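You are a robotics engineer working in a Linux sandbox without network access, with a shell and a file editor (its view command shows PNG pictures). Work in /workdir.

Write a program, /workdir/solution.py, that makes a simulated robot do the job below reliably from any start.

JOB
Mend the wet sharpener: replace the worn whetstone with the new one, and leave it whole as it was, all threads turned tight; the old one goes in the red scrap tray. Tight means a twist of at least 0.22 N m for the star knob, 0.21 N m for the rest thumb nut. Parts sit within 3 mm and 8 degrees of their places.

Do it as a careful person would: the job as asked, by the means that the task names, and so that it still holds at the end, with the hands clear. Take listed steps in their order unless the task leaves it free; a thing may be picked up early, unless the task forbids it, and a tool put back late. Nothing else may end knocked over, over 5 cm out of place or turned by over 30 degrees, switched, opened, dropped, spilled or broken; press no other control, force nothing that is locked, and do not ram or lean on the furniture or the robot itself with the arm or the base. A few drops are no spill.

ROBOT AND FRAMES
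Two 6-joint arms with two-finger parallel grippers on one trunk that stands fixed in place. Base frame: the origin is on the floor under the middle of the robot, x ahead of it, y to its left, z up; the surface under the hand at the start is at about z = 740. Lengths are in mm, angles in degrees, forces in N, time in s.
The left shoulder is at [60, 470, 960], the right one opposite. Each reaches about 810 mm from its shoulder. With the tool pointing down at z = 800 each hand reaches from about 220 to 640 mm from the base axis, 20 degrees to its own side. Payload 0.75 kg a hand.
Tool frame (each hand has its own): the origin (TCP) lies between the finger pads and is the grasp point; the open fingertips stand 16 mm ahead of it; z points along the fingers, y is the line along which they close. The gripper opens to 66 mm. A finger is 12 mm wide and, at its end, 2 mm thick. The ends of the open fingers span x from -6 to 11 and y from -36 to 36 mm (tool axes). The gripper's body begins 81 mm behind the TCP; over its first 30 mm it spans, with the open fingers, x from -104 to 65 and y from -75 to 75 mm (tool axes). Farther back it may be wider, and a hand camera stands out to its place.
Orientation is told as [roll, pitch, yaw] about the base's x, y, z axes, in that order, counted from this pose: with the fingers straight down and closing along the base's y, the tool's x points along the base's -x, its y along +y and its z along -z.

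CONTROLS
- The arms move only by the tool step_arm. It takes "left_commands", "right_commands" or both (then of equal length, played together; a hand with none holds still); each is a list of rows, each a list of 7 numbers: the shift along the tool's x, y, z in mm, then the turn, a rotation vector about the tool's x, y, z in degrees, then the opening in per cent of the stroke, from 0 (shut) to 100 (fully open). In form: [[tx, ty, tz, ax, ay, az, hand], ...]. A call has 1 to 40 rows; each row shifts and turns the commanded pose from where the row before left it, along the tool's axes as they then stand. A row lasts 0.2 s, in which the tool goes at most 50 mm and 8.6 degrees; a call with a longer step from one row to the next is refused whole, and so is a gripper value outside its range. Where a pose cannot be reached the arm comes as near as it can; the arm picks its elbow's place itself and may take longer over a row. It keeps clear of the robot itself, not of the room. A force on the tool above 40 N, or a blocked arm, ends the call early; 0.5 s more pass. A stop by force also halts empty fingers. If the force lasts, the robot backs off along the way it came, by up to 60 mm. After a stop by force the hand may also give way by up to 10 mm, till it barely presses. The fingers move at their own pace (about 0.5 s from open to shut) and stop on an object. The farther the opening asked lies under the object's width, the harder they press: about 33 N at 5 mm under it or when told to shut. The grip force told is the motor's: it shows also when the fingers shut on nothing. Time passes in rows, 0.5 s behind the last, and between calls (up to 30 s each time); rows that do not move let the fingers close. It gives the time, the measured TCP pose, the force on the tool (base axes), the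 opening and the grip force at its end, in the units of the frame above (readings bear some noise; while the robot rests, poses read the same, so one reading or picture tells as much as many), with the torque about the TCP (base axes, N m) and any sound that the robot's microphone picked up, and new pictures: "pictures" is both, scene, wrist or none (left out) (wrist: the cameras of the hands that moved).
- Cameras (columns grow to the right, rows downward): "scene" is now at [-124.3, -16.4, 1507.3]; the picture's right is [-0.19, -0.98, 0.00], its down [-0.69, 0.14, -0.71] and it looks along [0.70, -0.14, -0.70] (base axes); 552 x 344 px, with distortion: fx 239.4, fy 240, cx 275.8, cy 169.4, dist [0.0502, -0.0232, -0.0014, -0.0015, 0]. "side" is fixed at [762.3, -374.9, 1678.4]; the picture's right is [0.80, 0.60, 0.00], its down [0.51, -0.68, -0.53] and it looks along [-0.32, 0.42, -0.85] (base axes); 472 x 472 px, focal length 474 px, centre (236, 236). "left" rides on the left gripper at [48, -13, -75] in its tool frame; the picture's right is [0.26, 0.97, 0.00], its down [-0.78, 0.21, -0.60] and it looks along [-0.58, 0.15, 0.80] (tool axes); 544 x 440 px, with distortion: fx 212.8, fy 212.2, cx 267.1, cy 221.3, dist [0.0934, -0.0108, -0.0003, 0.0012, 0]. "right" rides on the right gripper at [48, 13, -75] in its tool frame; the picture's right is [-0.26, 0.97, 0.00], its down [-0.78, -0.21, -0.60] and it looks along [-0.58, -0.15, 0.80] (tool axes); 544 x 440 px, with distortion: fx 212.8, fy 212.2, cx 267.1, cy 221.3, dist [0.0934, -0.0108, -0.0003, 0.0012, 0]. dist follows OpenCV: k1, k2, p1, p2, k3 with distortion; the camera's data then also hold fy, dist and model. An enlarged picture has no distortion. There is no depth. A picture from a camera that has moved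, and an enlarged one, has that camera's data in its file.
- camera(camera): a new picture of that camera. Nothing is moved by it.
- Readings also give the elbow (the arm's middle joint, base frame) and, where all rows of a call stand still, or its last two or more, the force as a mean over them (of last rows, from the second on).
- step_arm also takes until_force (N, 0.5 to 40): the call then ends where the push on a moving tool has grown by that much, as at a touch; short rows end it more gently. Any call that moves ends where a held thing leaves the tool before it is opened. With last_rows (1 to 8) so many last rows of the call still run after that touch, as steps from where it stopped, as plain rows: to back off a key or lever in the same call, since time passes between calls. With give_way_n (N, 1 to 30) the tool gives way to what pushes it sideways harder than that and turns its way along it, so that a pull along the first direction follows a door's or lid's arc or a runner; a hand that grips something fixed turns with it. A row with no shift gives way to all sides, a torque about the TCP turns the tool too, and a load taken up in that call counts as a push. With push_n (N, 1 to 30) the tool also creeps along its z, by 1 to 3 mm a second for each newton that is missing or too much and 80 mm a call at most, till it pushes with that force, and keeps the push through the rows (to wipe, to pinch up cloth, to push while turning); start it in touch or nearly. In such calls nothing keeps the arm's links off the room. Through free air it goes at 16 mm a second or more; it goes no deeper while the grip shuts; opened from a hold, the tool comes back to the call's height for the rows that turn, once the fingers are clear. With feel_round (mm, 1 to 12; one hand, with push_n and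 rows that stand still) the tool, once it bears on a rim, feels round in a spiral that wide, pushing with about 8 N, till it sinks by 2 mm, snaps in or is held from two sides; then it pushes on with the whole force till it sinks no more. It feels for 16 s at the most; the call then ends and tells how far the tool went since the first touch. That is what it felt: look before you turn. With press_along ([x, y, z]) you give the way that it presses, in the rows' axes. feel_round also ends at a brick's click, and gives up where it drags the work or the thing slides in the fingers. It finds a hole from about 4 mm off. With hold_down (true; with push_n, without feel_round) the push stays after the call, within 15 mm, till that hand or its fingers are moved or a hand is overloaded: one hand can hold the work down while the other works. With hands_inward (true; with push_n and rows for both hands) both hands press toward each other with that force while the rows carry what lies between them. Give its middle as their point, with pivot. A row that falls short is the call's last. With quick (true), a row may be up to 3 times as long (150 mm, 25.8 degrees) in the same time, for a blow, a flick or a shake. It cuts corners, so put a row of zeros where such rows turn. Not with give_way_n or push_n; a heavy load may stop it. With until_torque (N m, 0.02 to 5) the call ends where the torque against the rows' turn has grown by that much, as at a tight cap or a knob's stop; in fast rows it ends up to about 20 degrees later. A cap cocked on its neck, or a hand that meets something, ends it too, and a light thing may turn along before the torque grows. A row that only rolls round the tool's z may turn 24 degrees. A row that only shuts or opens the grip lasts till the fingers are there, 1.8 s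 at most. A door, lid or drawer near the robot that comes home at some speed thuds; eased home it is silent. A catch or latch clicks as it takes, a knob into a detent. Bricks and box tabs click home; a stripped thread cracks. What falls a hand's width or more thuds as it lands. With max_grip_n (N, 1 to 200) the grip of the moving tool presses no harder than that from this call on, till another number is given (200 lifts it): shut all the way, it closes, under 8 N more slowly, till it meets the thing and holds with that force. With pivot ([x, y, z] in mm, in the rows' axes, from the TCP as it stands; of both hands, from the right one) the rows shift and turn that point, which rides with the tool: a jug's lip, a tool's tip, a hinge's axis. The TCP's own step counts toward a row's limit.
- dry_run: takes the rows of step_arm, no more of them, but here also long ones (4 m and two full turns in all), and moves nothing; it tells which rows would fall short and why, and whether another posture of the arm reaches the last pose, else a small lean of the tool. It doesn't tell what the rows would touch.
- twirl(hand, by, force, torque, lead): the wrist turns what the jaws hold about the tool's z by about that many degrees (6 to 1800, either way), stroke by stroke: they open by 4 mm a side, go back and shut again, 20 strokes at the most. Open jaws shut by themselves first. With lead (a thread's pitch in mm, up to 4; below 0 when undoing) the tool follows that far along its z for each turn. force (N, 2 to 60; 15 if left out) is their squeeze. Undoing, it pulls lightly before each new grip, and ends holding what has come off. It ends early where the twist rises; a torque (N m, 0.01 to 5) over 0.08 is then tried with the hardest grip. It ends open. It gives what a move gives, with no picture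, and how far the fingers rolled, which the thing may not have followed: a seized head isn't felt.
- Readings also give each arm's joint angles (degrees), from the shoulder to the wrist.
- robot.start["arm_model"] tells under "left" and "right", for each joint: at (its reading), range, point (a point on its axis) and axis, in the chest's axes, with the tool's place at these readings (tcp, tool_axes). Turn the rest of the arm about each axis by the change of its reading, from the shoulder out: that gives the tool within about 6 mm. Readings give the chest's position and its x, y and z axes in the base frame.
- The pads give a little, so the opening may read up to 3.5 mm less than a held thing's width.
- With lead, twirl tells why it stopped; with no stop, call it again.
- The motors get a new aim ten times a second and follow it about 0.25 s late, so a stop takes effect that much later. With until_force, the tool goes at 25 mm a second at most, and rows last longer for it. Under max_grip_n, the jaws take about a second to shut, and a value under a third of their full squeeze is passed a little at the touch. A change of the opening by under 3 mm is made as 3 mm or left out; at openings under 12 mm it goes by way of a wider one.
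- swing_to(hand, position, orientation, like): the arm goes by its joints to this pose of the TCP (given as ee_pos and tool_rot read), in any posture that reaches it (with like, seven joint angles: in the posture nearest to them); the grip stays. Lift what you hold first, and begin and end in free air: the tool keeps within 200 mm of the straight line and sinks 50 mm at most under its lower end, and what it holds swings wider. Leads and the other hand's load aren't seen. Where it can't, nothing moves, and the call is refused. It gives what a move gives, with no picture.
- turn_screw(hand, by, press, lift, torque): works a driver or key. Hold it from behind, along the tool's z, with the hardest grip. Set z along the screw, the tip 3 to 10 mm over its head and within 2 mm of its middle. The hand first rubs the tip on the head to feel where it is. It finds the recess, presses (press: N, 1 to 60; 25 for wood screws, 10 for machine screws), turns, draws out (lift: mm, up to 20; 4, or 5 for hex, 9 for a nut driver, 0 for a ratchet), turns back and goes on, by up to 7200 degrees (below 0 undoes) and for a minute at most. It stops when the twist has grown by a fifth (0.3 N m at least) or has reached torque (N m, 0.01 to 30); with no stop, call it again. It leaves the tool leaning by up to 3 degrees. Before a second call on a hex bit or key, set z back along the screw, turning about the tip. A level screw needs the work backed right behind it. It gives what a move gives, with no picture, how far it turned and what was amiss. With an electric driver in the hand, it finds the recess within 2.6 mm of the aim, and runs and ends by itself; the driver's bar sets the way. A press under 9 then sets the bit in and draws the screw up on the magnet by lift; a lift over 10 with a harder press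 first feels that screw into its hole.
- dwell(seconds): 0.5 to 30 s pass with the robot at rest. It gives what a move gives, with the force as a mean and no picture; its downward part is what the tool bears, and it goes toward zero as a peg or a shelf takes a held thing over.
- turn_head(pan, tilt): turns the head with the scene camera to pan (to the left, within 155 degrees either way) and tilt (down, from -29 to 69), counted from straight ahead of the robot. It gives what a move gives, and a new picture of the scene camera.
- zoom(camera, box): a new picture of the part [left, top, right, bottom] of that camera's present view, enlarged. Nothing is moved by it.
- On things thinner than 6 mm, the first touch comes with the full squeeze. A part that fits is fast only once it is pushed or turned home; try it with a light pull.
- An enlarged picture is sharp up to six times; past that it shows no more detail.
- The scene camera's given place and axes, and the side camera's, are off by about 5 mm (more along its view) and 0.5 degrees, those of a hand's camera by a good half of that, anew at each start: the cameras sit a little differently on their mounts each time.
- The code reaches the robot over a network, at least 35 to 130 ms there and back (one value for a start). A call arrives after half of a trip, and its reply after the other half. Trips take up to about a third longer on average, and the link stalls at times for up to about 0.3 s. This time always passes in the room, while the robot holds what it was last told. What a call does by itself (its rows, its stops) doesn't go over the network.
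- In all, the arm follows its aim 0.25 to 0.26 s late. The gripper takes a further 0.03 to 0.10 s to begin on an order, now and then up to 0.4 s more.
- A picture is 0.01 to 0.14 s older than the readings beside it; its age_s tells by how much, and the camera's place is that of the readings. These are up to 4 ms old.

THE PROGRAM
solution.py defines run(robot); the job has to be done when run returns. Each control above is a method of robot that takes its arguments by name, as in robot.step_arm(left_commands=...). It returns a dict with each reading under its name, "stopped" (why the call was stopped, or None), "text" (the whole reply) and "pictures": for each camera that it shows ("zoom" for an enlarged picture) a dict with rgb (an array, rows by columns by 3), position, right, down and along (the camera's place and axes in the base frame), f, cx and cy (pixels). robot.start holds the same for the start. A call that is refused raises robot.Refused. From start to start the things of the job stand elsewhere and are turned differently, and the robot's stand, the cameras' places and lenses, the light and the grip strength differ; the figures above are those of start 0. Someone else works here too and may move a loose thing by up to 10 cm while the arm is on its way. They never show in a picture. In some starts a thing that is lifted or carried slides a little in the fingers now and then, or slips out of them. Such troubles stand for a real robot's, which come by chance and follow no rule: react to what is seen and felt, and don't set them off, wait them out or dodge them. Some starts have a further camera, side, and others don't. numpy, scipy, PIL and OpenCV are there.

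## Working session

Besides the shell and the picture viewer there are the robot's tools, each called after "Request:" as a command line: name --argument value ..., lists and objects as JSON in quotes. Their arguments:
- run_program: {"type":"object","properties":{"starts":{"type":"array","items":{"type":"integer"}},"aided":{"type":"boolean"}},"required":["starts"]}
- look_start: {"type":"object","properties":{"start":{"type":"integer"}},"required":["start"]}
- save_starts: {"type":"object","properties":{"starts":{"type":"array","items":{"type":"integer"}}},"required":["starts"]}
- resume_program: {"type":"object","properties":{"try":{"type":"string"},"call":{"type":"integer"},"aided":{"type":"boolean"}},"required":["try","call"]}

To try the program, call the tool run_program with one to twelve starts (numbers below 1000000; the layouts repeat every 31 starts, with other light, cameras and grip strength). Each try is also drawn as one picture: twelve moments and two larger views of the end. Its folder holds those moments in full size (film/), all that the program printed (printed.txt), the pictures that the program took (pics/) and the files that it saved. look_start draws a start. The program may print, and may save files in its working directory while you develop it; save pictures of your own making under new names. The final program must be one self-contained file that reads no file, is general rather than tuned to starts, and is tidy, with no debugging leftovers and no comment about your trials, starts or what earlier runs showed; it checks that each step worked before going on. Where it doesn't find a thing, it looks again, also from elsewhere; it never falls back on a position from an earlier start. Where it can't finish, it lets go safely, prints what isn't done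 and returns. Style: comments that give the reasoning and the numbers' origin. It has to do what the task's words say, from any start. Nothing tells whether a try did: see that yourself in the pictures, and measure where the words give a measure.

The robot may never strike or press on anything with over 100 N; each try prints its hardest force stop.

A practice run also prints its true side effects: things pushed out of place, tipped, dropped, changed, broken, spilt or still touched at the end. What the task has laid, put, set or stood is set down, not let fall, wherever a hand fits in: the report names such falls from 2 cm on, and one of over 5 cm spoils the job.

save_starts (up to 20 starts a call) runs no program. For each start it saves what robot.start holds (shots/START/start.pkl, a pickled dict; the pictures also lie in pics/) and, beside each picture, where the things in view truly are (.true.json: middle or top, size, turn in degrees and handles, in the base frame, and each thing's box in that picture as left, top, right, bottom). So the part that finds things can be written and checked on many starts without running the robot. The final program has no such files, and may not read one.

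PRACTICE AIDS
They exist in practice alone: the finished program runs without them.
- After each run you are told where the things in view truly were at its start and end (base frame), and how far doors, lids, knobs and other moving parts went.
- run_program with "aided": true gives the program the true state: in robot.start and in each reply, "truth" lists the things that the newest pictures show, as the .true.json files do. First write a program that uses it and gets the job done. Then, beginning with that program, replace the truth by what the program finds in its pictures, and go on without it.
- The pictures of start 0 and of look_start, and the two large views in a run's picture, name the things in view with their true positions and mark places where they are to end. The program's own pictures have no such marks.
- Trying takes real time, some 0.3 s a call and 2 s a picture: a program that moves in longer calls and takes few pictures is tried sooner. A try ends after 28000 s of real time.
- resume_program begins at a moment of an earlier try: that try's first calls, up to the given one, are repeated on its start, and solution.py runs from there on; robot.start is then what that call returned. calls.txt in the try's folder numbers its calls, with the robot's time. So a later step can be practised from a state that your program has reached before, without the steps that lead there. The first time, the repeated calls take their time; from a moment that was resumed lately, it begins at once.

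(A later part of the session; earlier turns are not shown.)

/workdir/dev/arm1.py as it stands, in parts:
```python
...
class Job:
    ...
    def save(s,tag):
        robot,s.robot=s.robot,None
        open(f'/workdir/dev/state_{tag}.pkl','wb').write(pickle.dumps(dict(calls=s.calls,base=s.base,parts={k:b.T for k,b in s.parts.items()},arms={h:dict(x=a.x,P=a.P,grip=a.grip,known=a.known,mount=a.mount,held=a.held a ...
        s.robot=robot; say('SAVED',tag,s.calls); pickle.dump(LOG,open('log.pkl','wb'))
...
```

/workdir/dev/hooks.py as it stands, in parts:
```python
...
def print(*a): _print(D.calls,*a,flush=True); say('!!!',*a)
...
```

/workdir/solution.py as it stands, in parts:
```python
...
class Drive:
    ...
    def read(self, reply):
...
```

View /workdir/runs/041_start186/film.png

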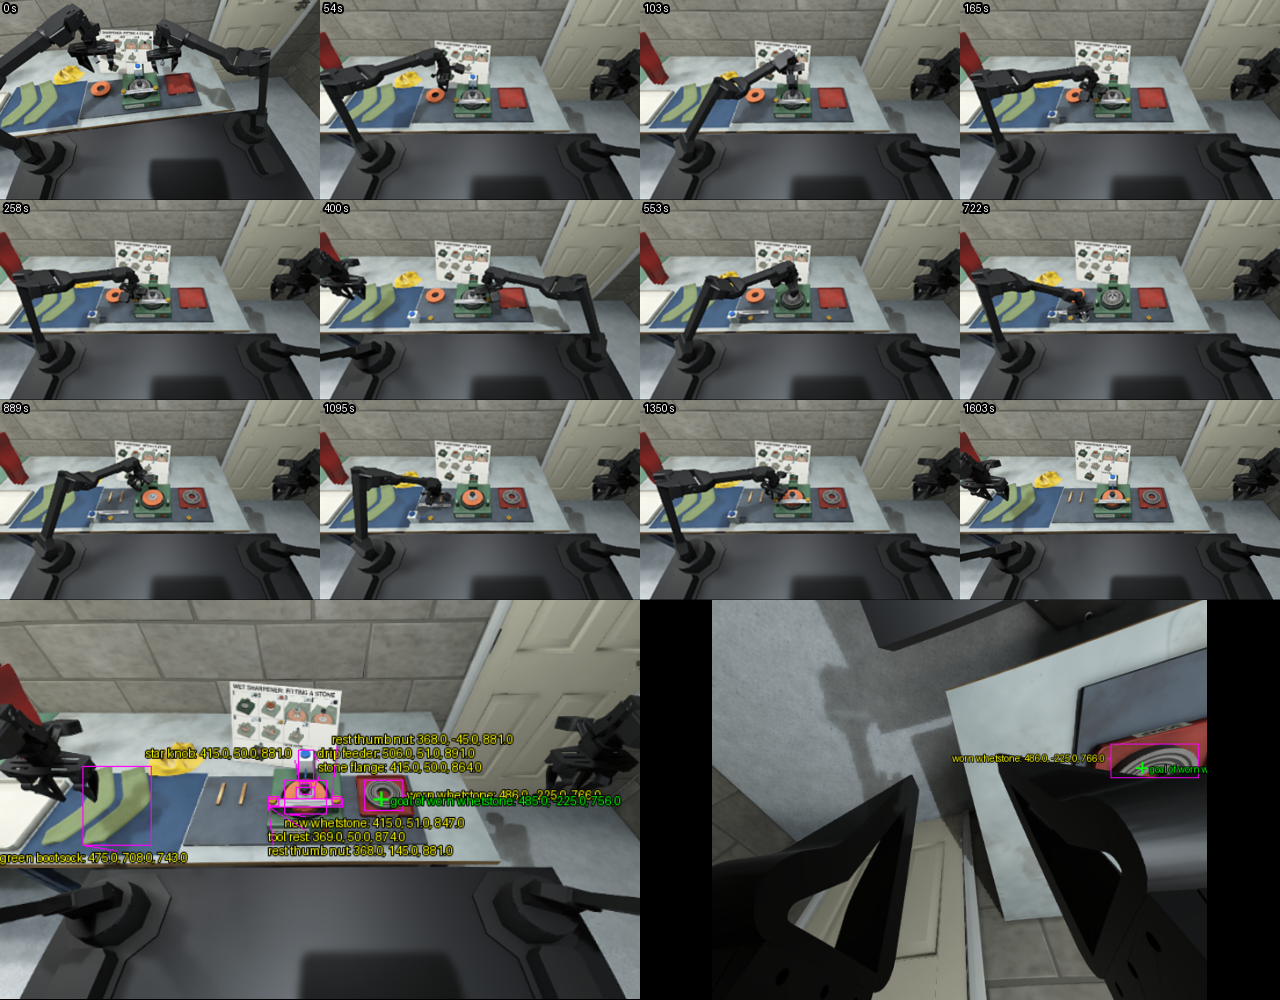

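```bash
cd /workdir; ls runs/041_start178/film; cat t/ppics.py; python3 - <<'E'
from PIL import Image,ImageDraw
import glob
ims=[]
for s in [163,*range(176,187)]:
    im=Image.open(f'runs/041_start{s}/film.png').crop((0,600,640,1000)).resize((480,300))
    fs=sorted(glob.glob(f'runs/041_start{s}/film/*'))
    ims.append((s,fs))
print(ims[0][1])
E
ls runs/041_start178/pics | grep png | tr '\n' ' '; echo; ls runs/041_start180/pics | grep png | tr '\n' ' '
```

```text
00_0s.png
01_57s.png
02_108s.png
03_154s.png
04_239s.png
05_375s.png
06_582s.png
07_761s.png
08_944s.png
09_1103s.png
10_1359s.png
11_1652s.png
# ppics.py RUN from to [cols] : wrist pictures of a plain run
import sys,glob,os,json
from PIL import Image,ImageDraw
r,a,b=sys.argv[1],int(sys.argv[2]),int(sys.argv[3]); cols=int(sys.argv[4]) if len(sys.argv)>4 else 4
fs=sorted((int(os.path.basename(f).split('_')[0]),f) for f in glob.glob(f'/workdir/runs/{r}/pics/*.png'))
fs=[f for n,f in fs if a<=n<=b]; s=.8; w,h=int(544*s),int(440*s)
W=Image.new('RGB',(w*cols,h*((len(fs)+cols-1)//cols)))
for k,f in enumerate(fs):
    i=Image.open(f).convert('RGB').resize((w,h),Image.LANCZOS); ImageDraw.Draw(i).text((4,4),os.path.basename(f),fill=(255,255,0)); W.paste(i,(k%cols*w,k//cols*h))
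W.save('/workdir/v/a.png'); print(len(fs))
['runs/041_start163/film/00_0s.png', 'runs/041_start163/film/01_59s.png', 'runs/041_start163/film/02_106s.png', 'runs/041_start163/film/03_152s.png', 'runs/041_start163/film/04_236s.png', 'runs/041_start163/film/05_371s.png', 'runs/041_start163/film/06_567s.png', 'runs/041_start163/film/07_742s.png', 'runs/041_start163/film/08_915s.png', 'runs/041_start163/film/09_1069s.png', 'runs/041_start163/film/10_1323s.png', 'runs/041_start163/film/11_1602s.png']
000_left.png 000_right.png 000_scene.png 000_side.png 004_scene.png 005_zoom.png 006_zoom.png 007_zoom.png 009_zoom.png 011_zoom.png 014_left.png 017_left.png 020_left.png 024_right.png 027_right.png 030_right.png 033_right.png 055_right.png 069_right.png 088_right.png 091_right.png 097_right.png 1038_right.png 1041_right.png 1051_right.png 1059_right.png 1064_right.png 1084_right.png 182_right.png 185_right.png 189_right.png 203_right.png 215_right.png 217_right.png 222_right.png 298_right.png 300_right.png 304_right.png 315_right.png 326_right.png 329_right.png 335_right.png 351_right.png 364_right.png 366_right.png 372_right.png 441_right.png 443_right.png 447_right.png 460_right.png 469_right.png 472_right.png 476_right.png 491_right.png 502_right.png 506_right.png 510_right.png 521_right.png 535_right.png 538_left.png 542_left.png 550_left.png 553_left.png 570_left.png 574_right.png 578_right.png 586_right.png 588_right.png 612_right.png 615_right.png 627_right.png 629_right.png 631_right.png 633_right.png 635_right.png 638_right.png 641_right.png 647_right.png 657_right.png 659_right.png 669_right.png 671_right.png 676_right.png 749_right.png 752_right.png 756_right.png 764_right.png 766_right.png 786_right.png 789_right.png 794_right.png 803_right.png 807_right.png 817_right.png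 819_right.png 822_right.png 903_right.png 906_right.png 910_right.png 916_right.png 917_right.png 930_right.png 932_right.png 941_right.png 
000_left.png 000_right.png 000_scene.png 000_side.png 005_scene.png 006_zoom.png 007_zoom.png 008_zoom.png 010_zoom.png 012_zoom.png 015_left.png 018_left.png 021_left.png 026_right.png 029_right.png 032_right.png 037_left.png 051_left.png 064_left.png 082_left.png 084_left.png 089_left.png 1000_left.png 1007_left.png 1011_left.png 1030_left.png 162_left.png 164_left.png 168_left.png 180_left.png 192_left.png 194_left.png 201_left.png 277_left.png 280_left.png 284_left.png 297_left.png 308_left.png 310_left.png 315_left.png 328_left.png 343_left.png 345_left.png 353_left.png 419_left.png 421_left.png 425_left.png 435_left.png 444_left.png 447_left.png 451_left.png 469_left.png 480_left.png 485_right.png 491_right.png 500_right.png 516_right.png 519_left.png 523_left.png 530_left.png 532_left.png 550_left.png 553_left.png 558_left.png 566_left.png 569_left.png 584_left.png 587_left.png 592_left.png 600_left.png 603_left.png 615_left.png 617_left.png 621_left.png 697_left.png 700_left.png 702_left.png 704_left.png 707_left.png 711_left.png 716_left.png 723_left.png 726_left.png 728_left.png 733_left.png 741_left.png 743_left.png 760_left.png 763_left.png 768_left.png 777_left.png 779_left.png 790_left.png 792_left.png 795_left.png 872_left.png 875_left.png 879_left.png 890_left.png 892_left.png 903_left.png 905_left.png 909_left.png 989_left.png 991_left.png 
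```

```bash
cd /workdir; python3 t/ppics.py 041_start178 605 680 4; cp v/a.png v/b.png; python3 t/ppics.py 041_start180 700 745 4; python3 - <<'E'
from PIL import Image,ImageDraw
import glob
W=Image.new('RGB',(4*400,3*260))
for k,s in enumerate([163,*range(176,187)]):
    im=Image.open(sorted(glob.glob(f'runs/041_start{s}/film/*'))[-1]).convert('RGB'); w,h=im.size
    im=im.crop((int(w*.22),int(h*.12),int(w*.82),int(h*.75))).resize((400,260),Image.LANCZOS); ImageDraw.Draw(im).text((4,4),str(s),fill=(255,255,0)); W.paste(im,(k%4*400,k//4*260))
W.save('v/c.png')
E
```

```text
15
12
```

View /workdir/v/b.png

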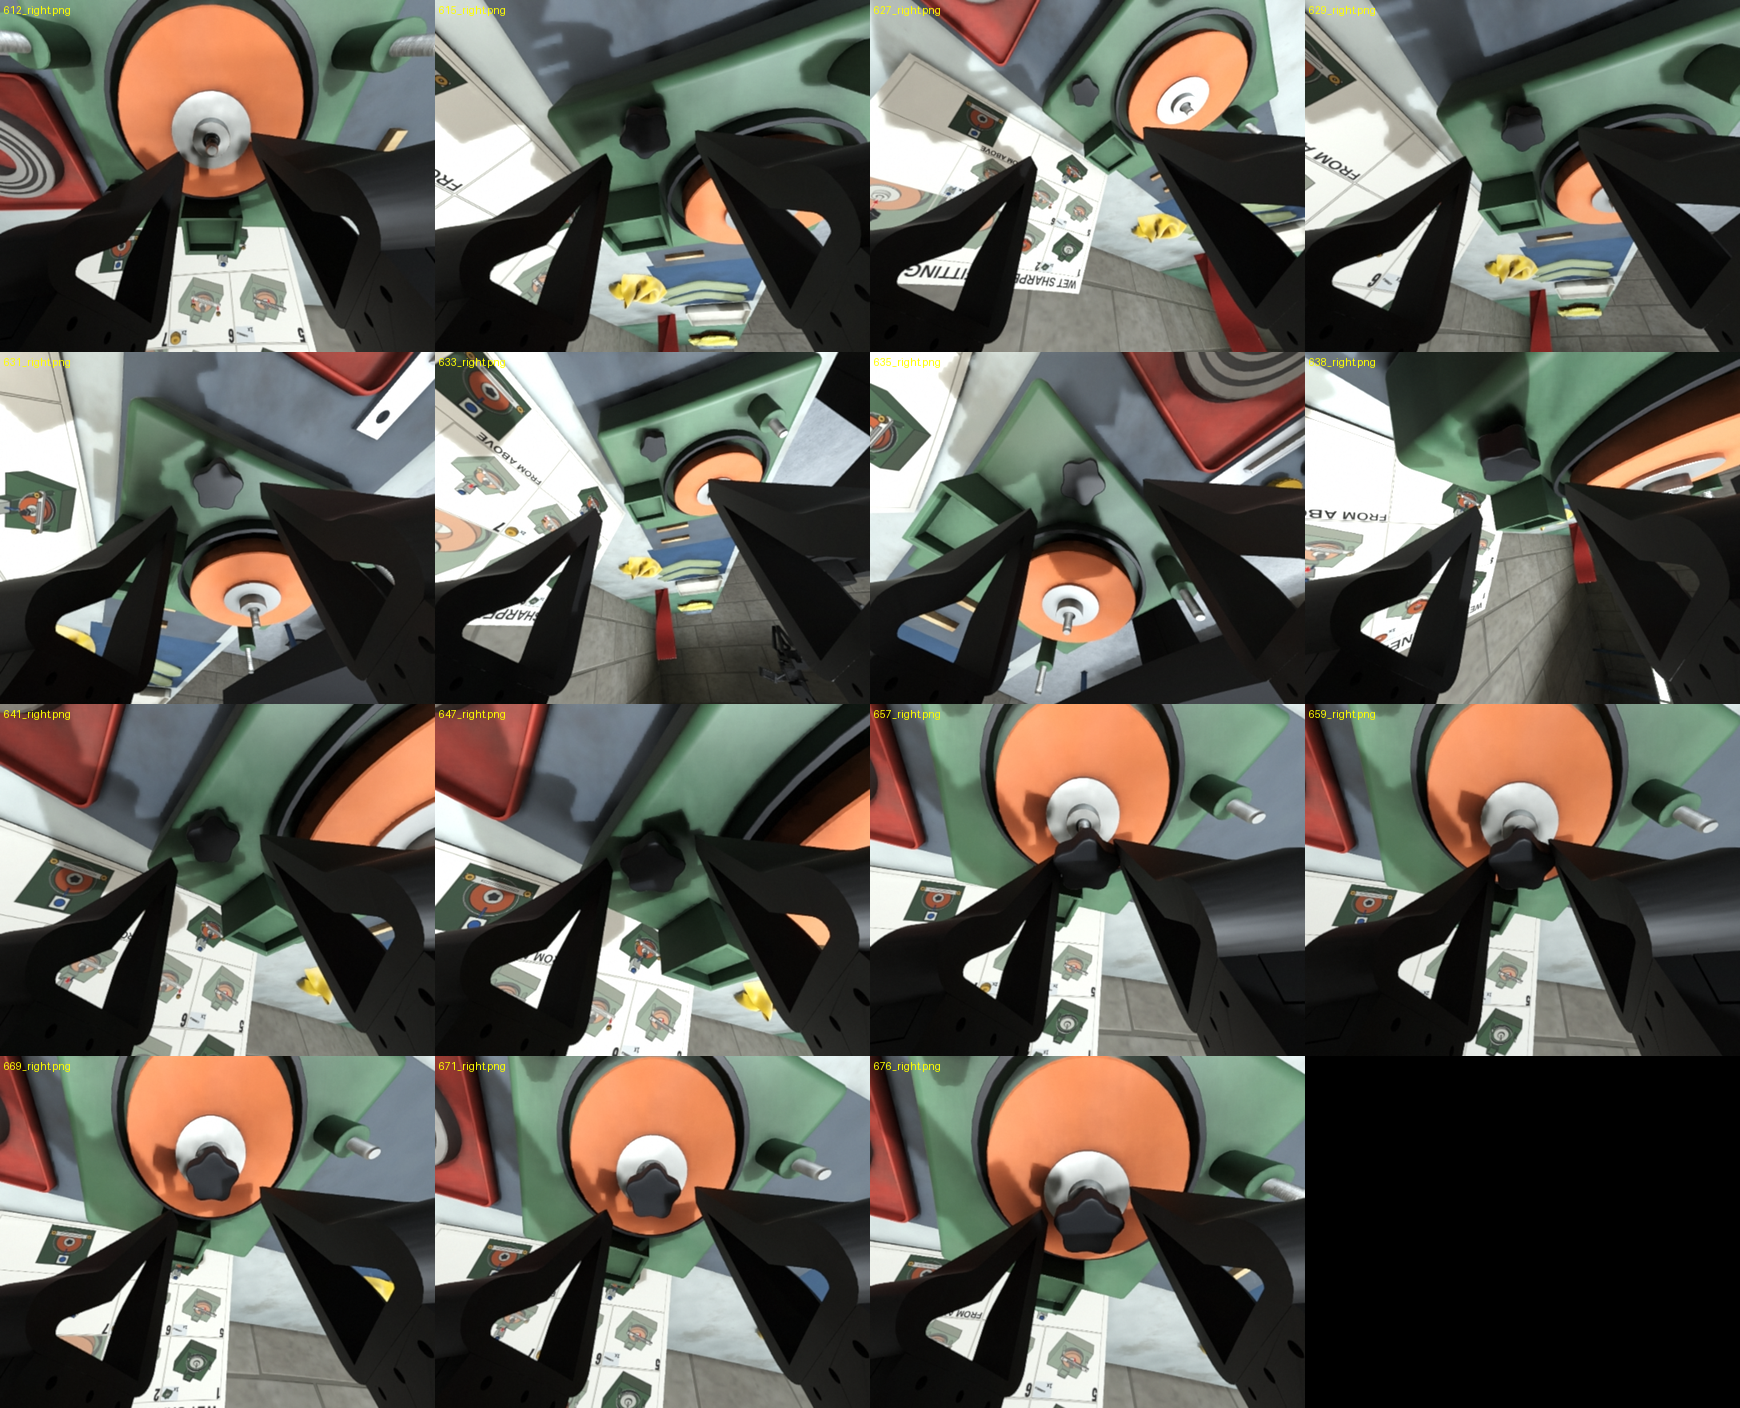

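View /workdir/v/a.png

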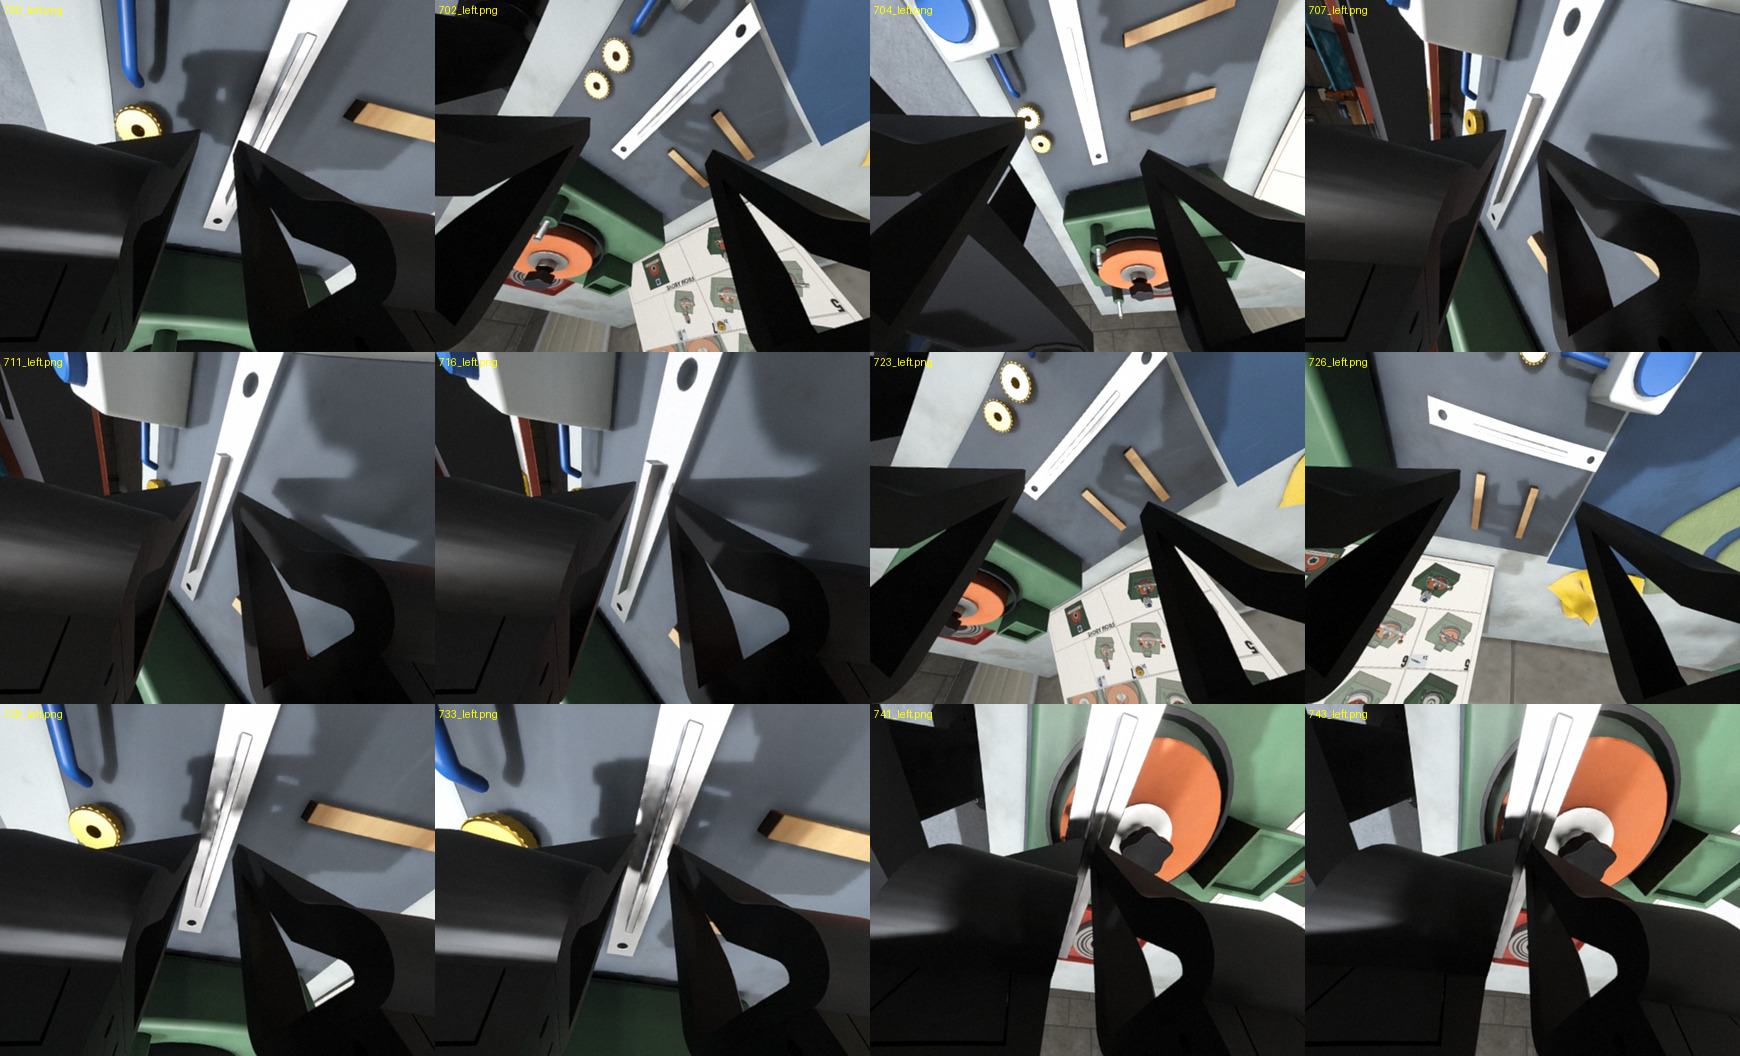

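View /workdir/v/c.png

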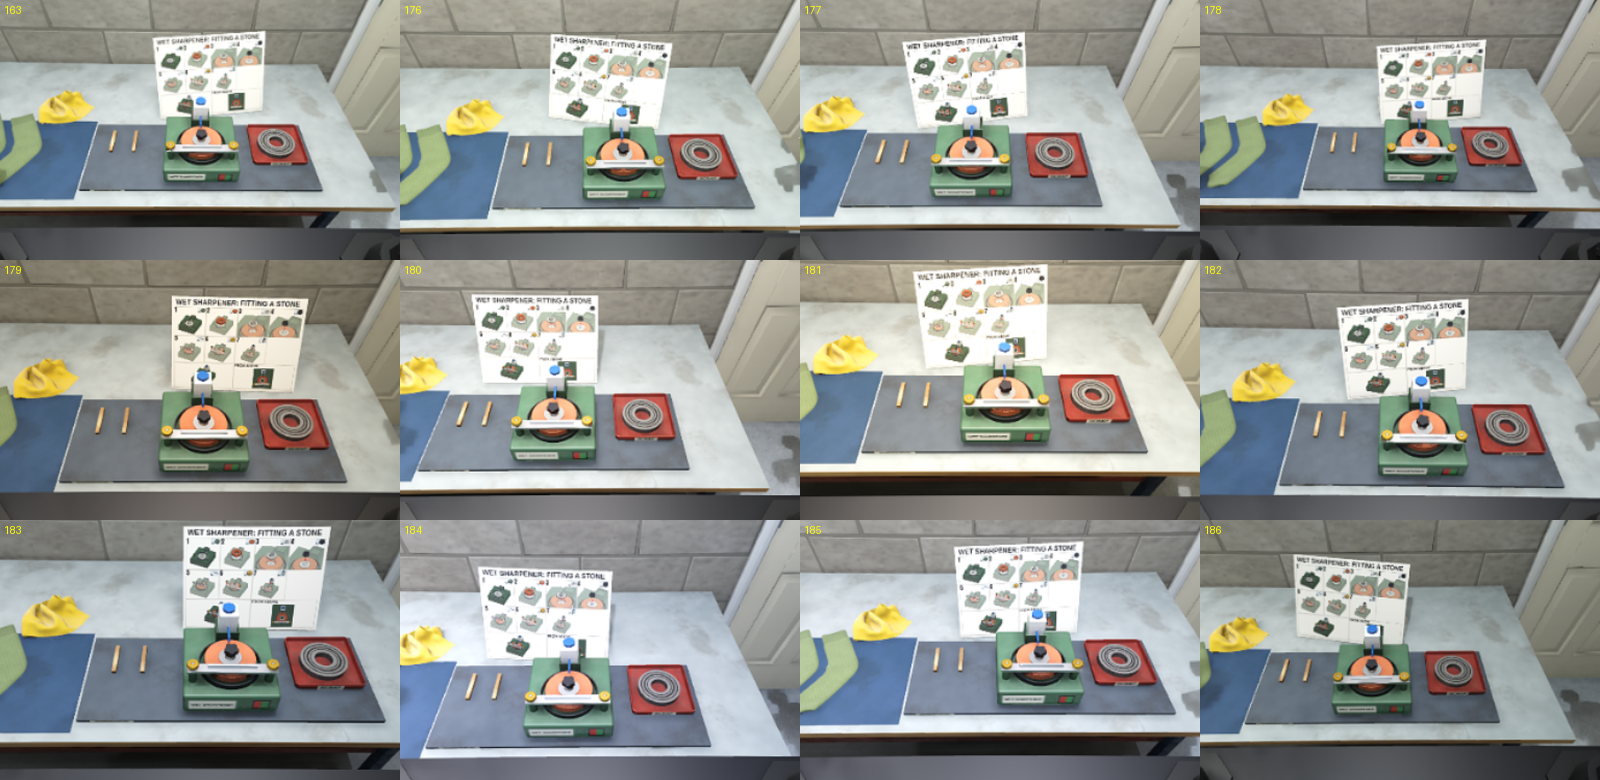

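```bash
cd /workdir; cmp solution.py runs/041_start186/solution.py && echo "identical to the file that ran"; python3 -c "import ast;ast.parse(open('solution.py').read());print('parses')"; wc -l solution.py; sed -n 1,40p solution.py; echo ...; grep -n -E "open\(|truth|pickle|\.json|imwrite|\.save\(|dbg|TODO|start [0-9]|run [0-9]|trial run|earlier" solution.py; grep -n "print(" solution.py
```

```text
identical to the file that ran
parses
2100 solution.py
"""Replace the worn whetstone of the wet sharpener with the new one.

The sharpener comes apart from the top: drip feeder, two thumb nuts, tool rest, star knob and
flange are laid on its board, the worn stone goes into the tray, and the new stone and the other
parts go back in reverse order, as the leaflet shows.

The fits leave one or two millimetres, and the arms' readings are off by far more than that. So
all places come from the cameras: outline models of the sharpener and its parts are matched to the
edges in the pictures. The match of the sharpener calibrates the hand that took the picture; the
match of a part tells where it lies, or how it sits between the fingers.

Lengths are in mm, angles in degrees, forces in N and torques in N m. A pose is a 4 x 4 matrix,
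and is given in the sharpener's frame unless said otherwise: the origin lies on the board's top
under the spindle, x points to the drip feeder, y to the left and z up.
"""
from collections import namedtuple
from functools import lru_cache
from itertools import islice, product

import cv2
import numpy as np
from scipy.linalg import block_diag
from scipy.spatial import ConvexHull


class Trouble(Exception):
    """A step went wrong in a way that a fresh attempt may put right."""


class GiveUp(Exception):
    """The job cannot be carried on."""


# ------------------------------------------------------------------------------------- geometry

EX, EY, EZ = np.eye(3)
ORIGIN = np.zeros(3)
DOWN = np.diag([-1.0, 1.0, -1.0])       # the tool's axes at roll, pitch and yaw zero


...
578:    has to end better than an earlier one by more points than chance would give it."""
1670:                print(f"Trying to {words}: {trouble}.")
2096:        print(f"Giving up: {reason}. Not done: {'; '.join(step[0] for step in steps)}.")
2100:        print(f"The hand is not clear of the work: {reason}.")
```

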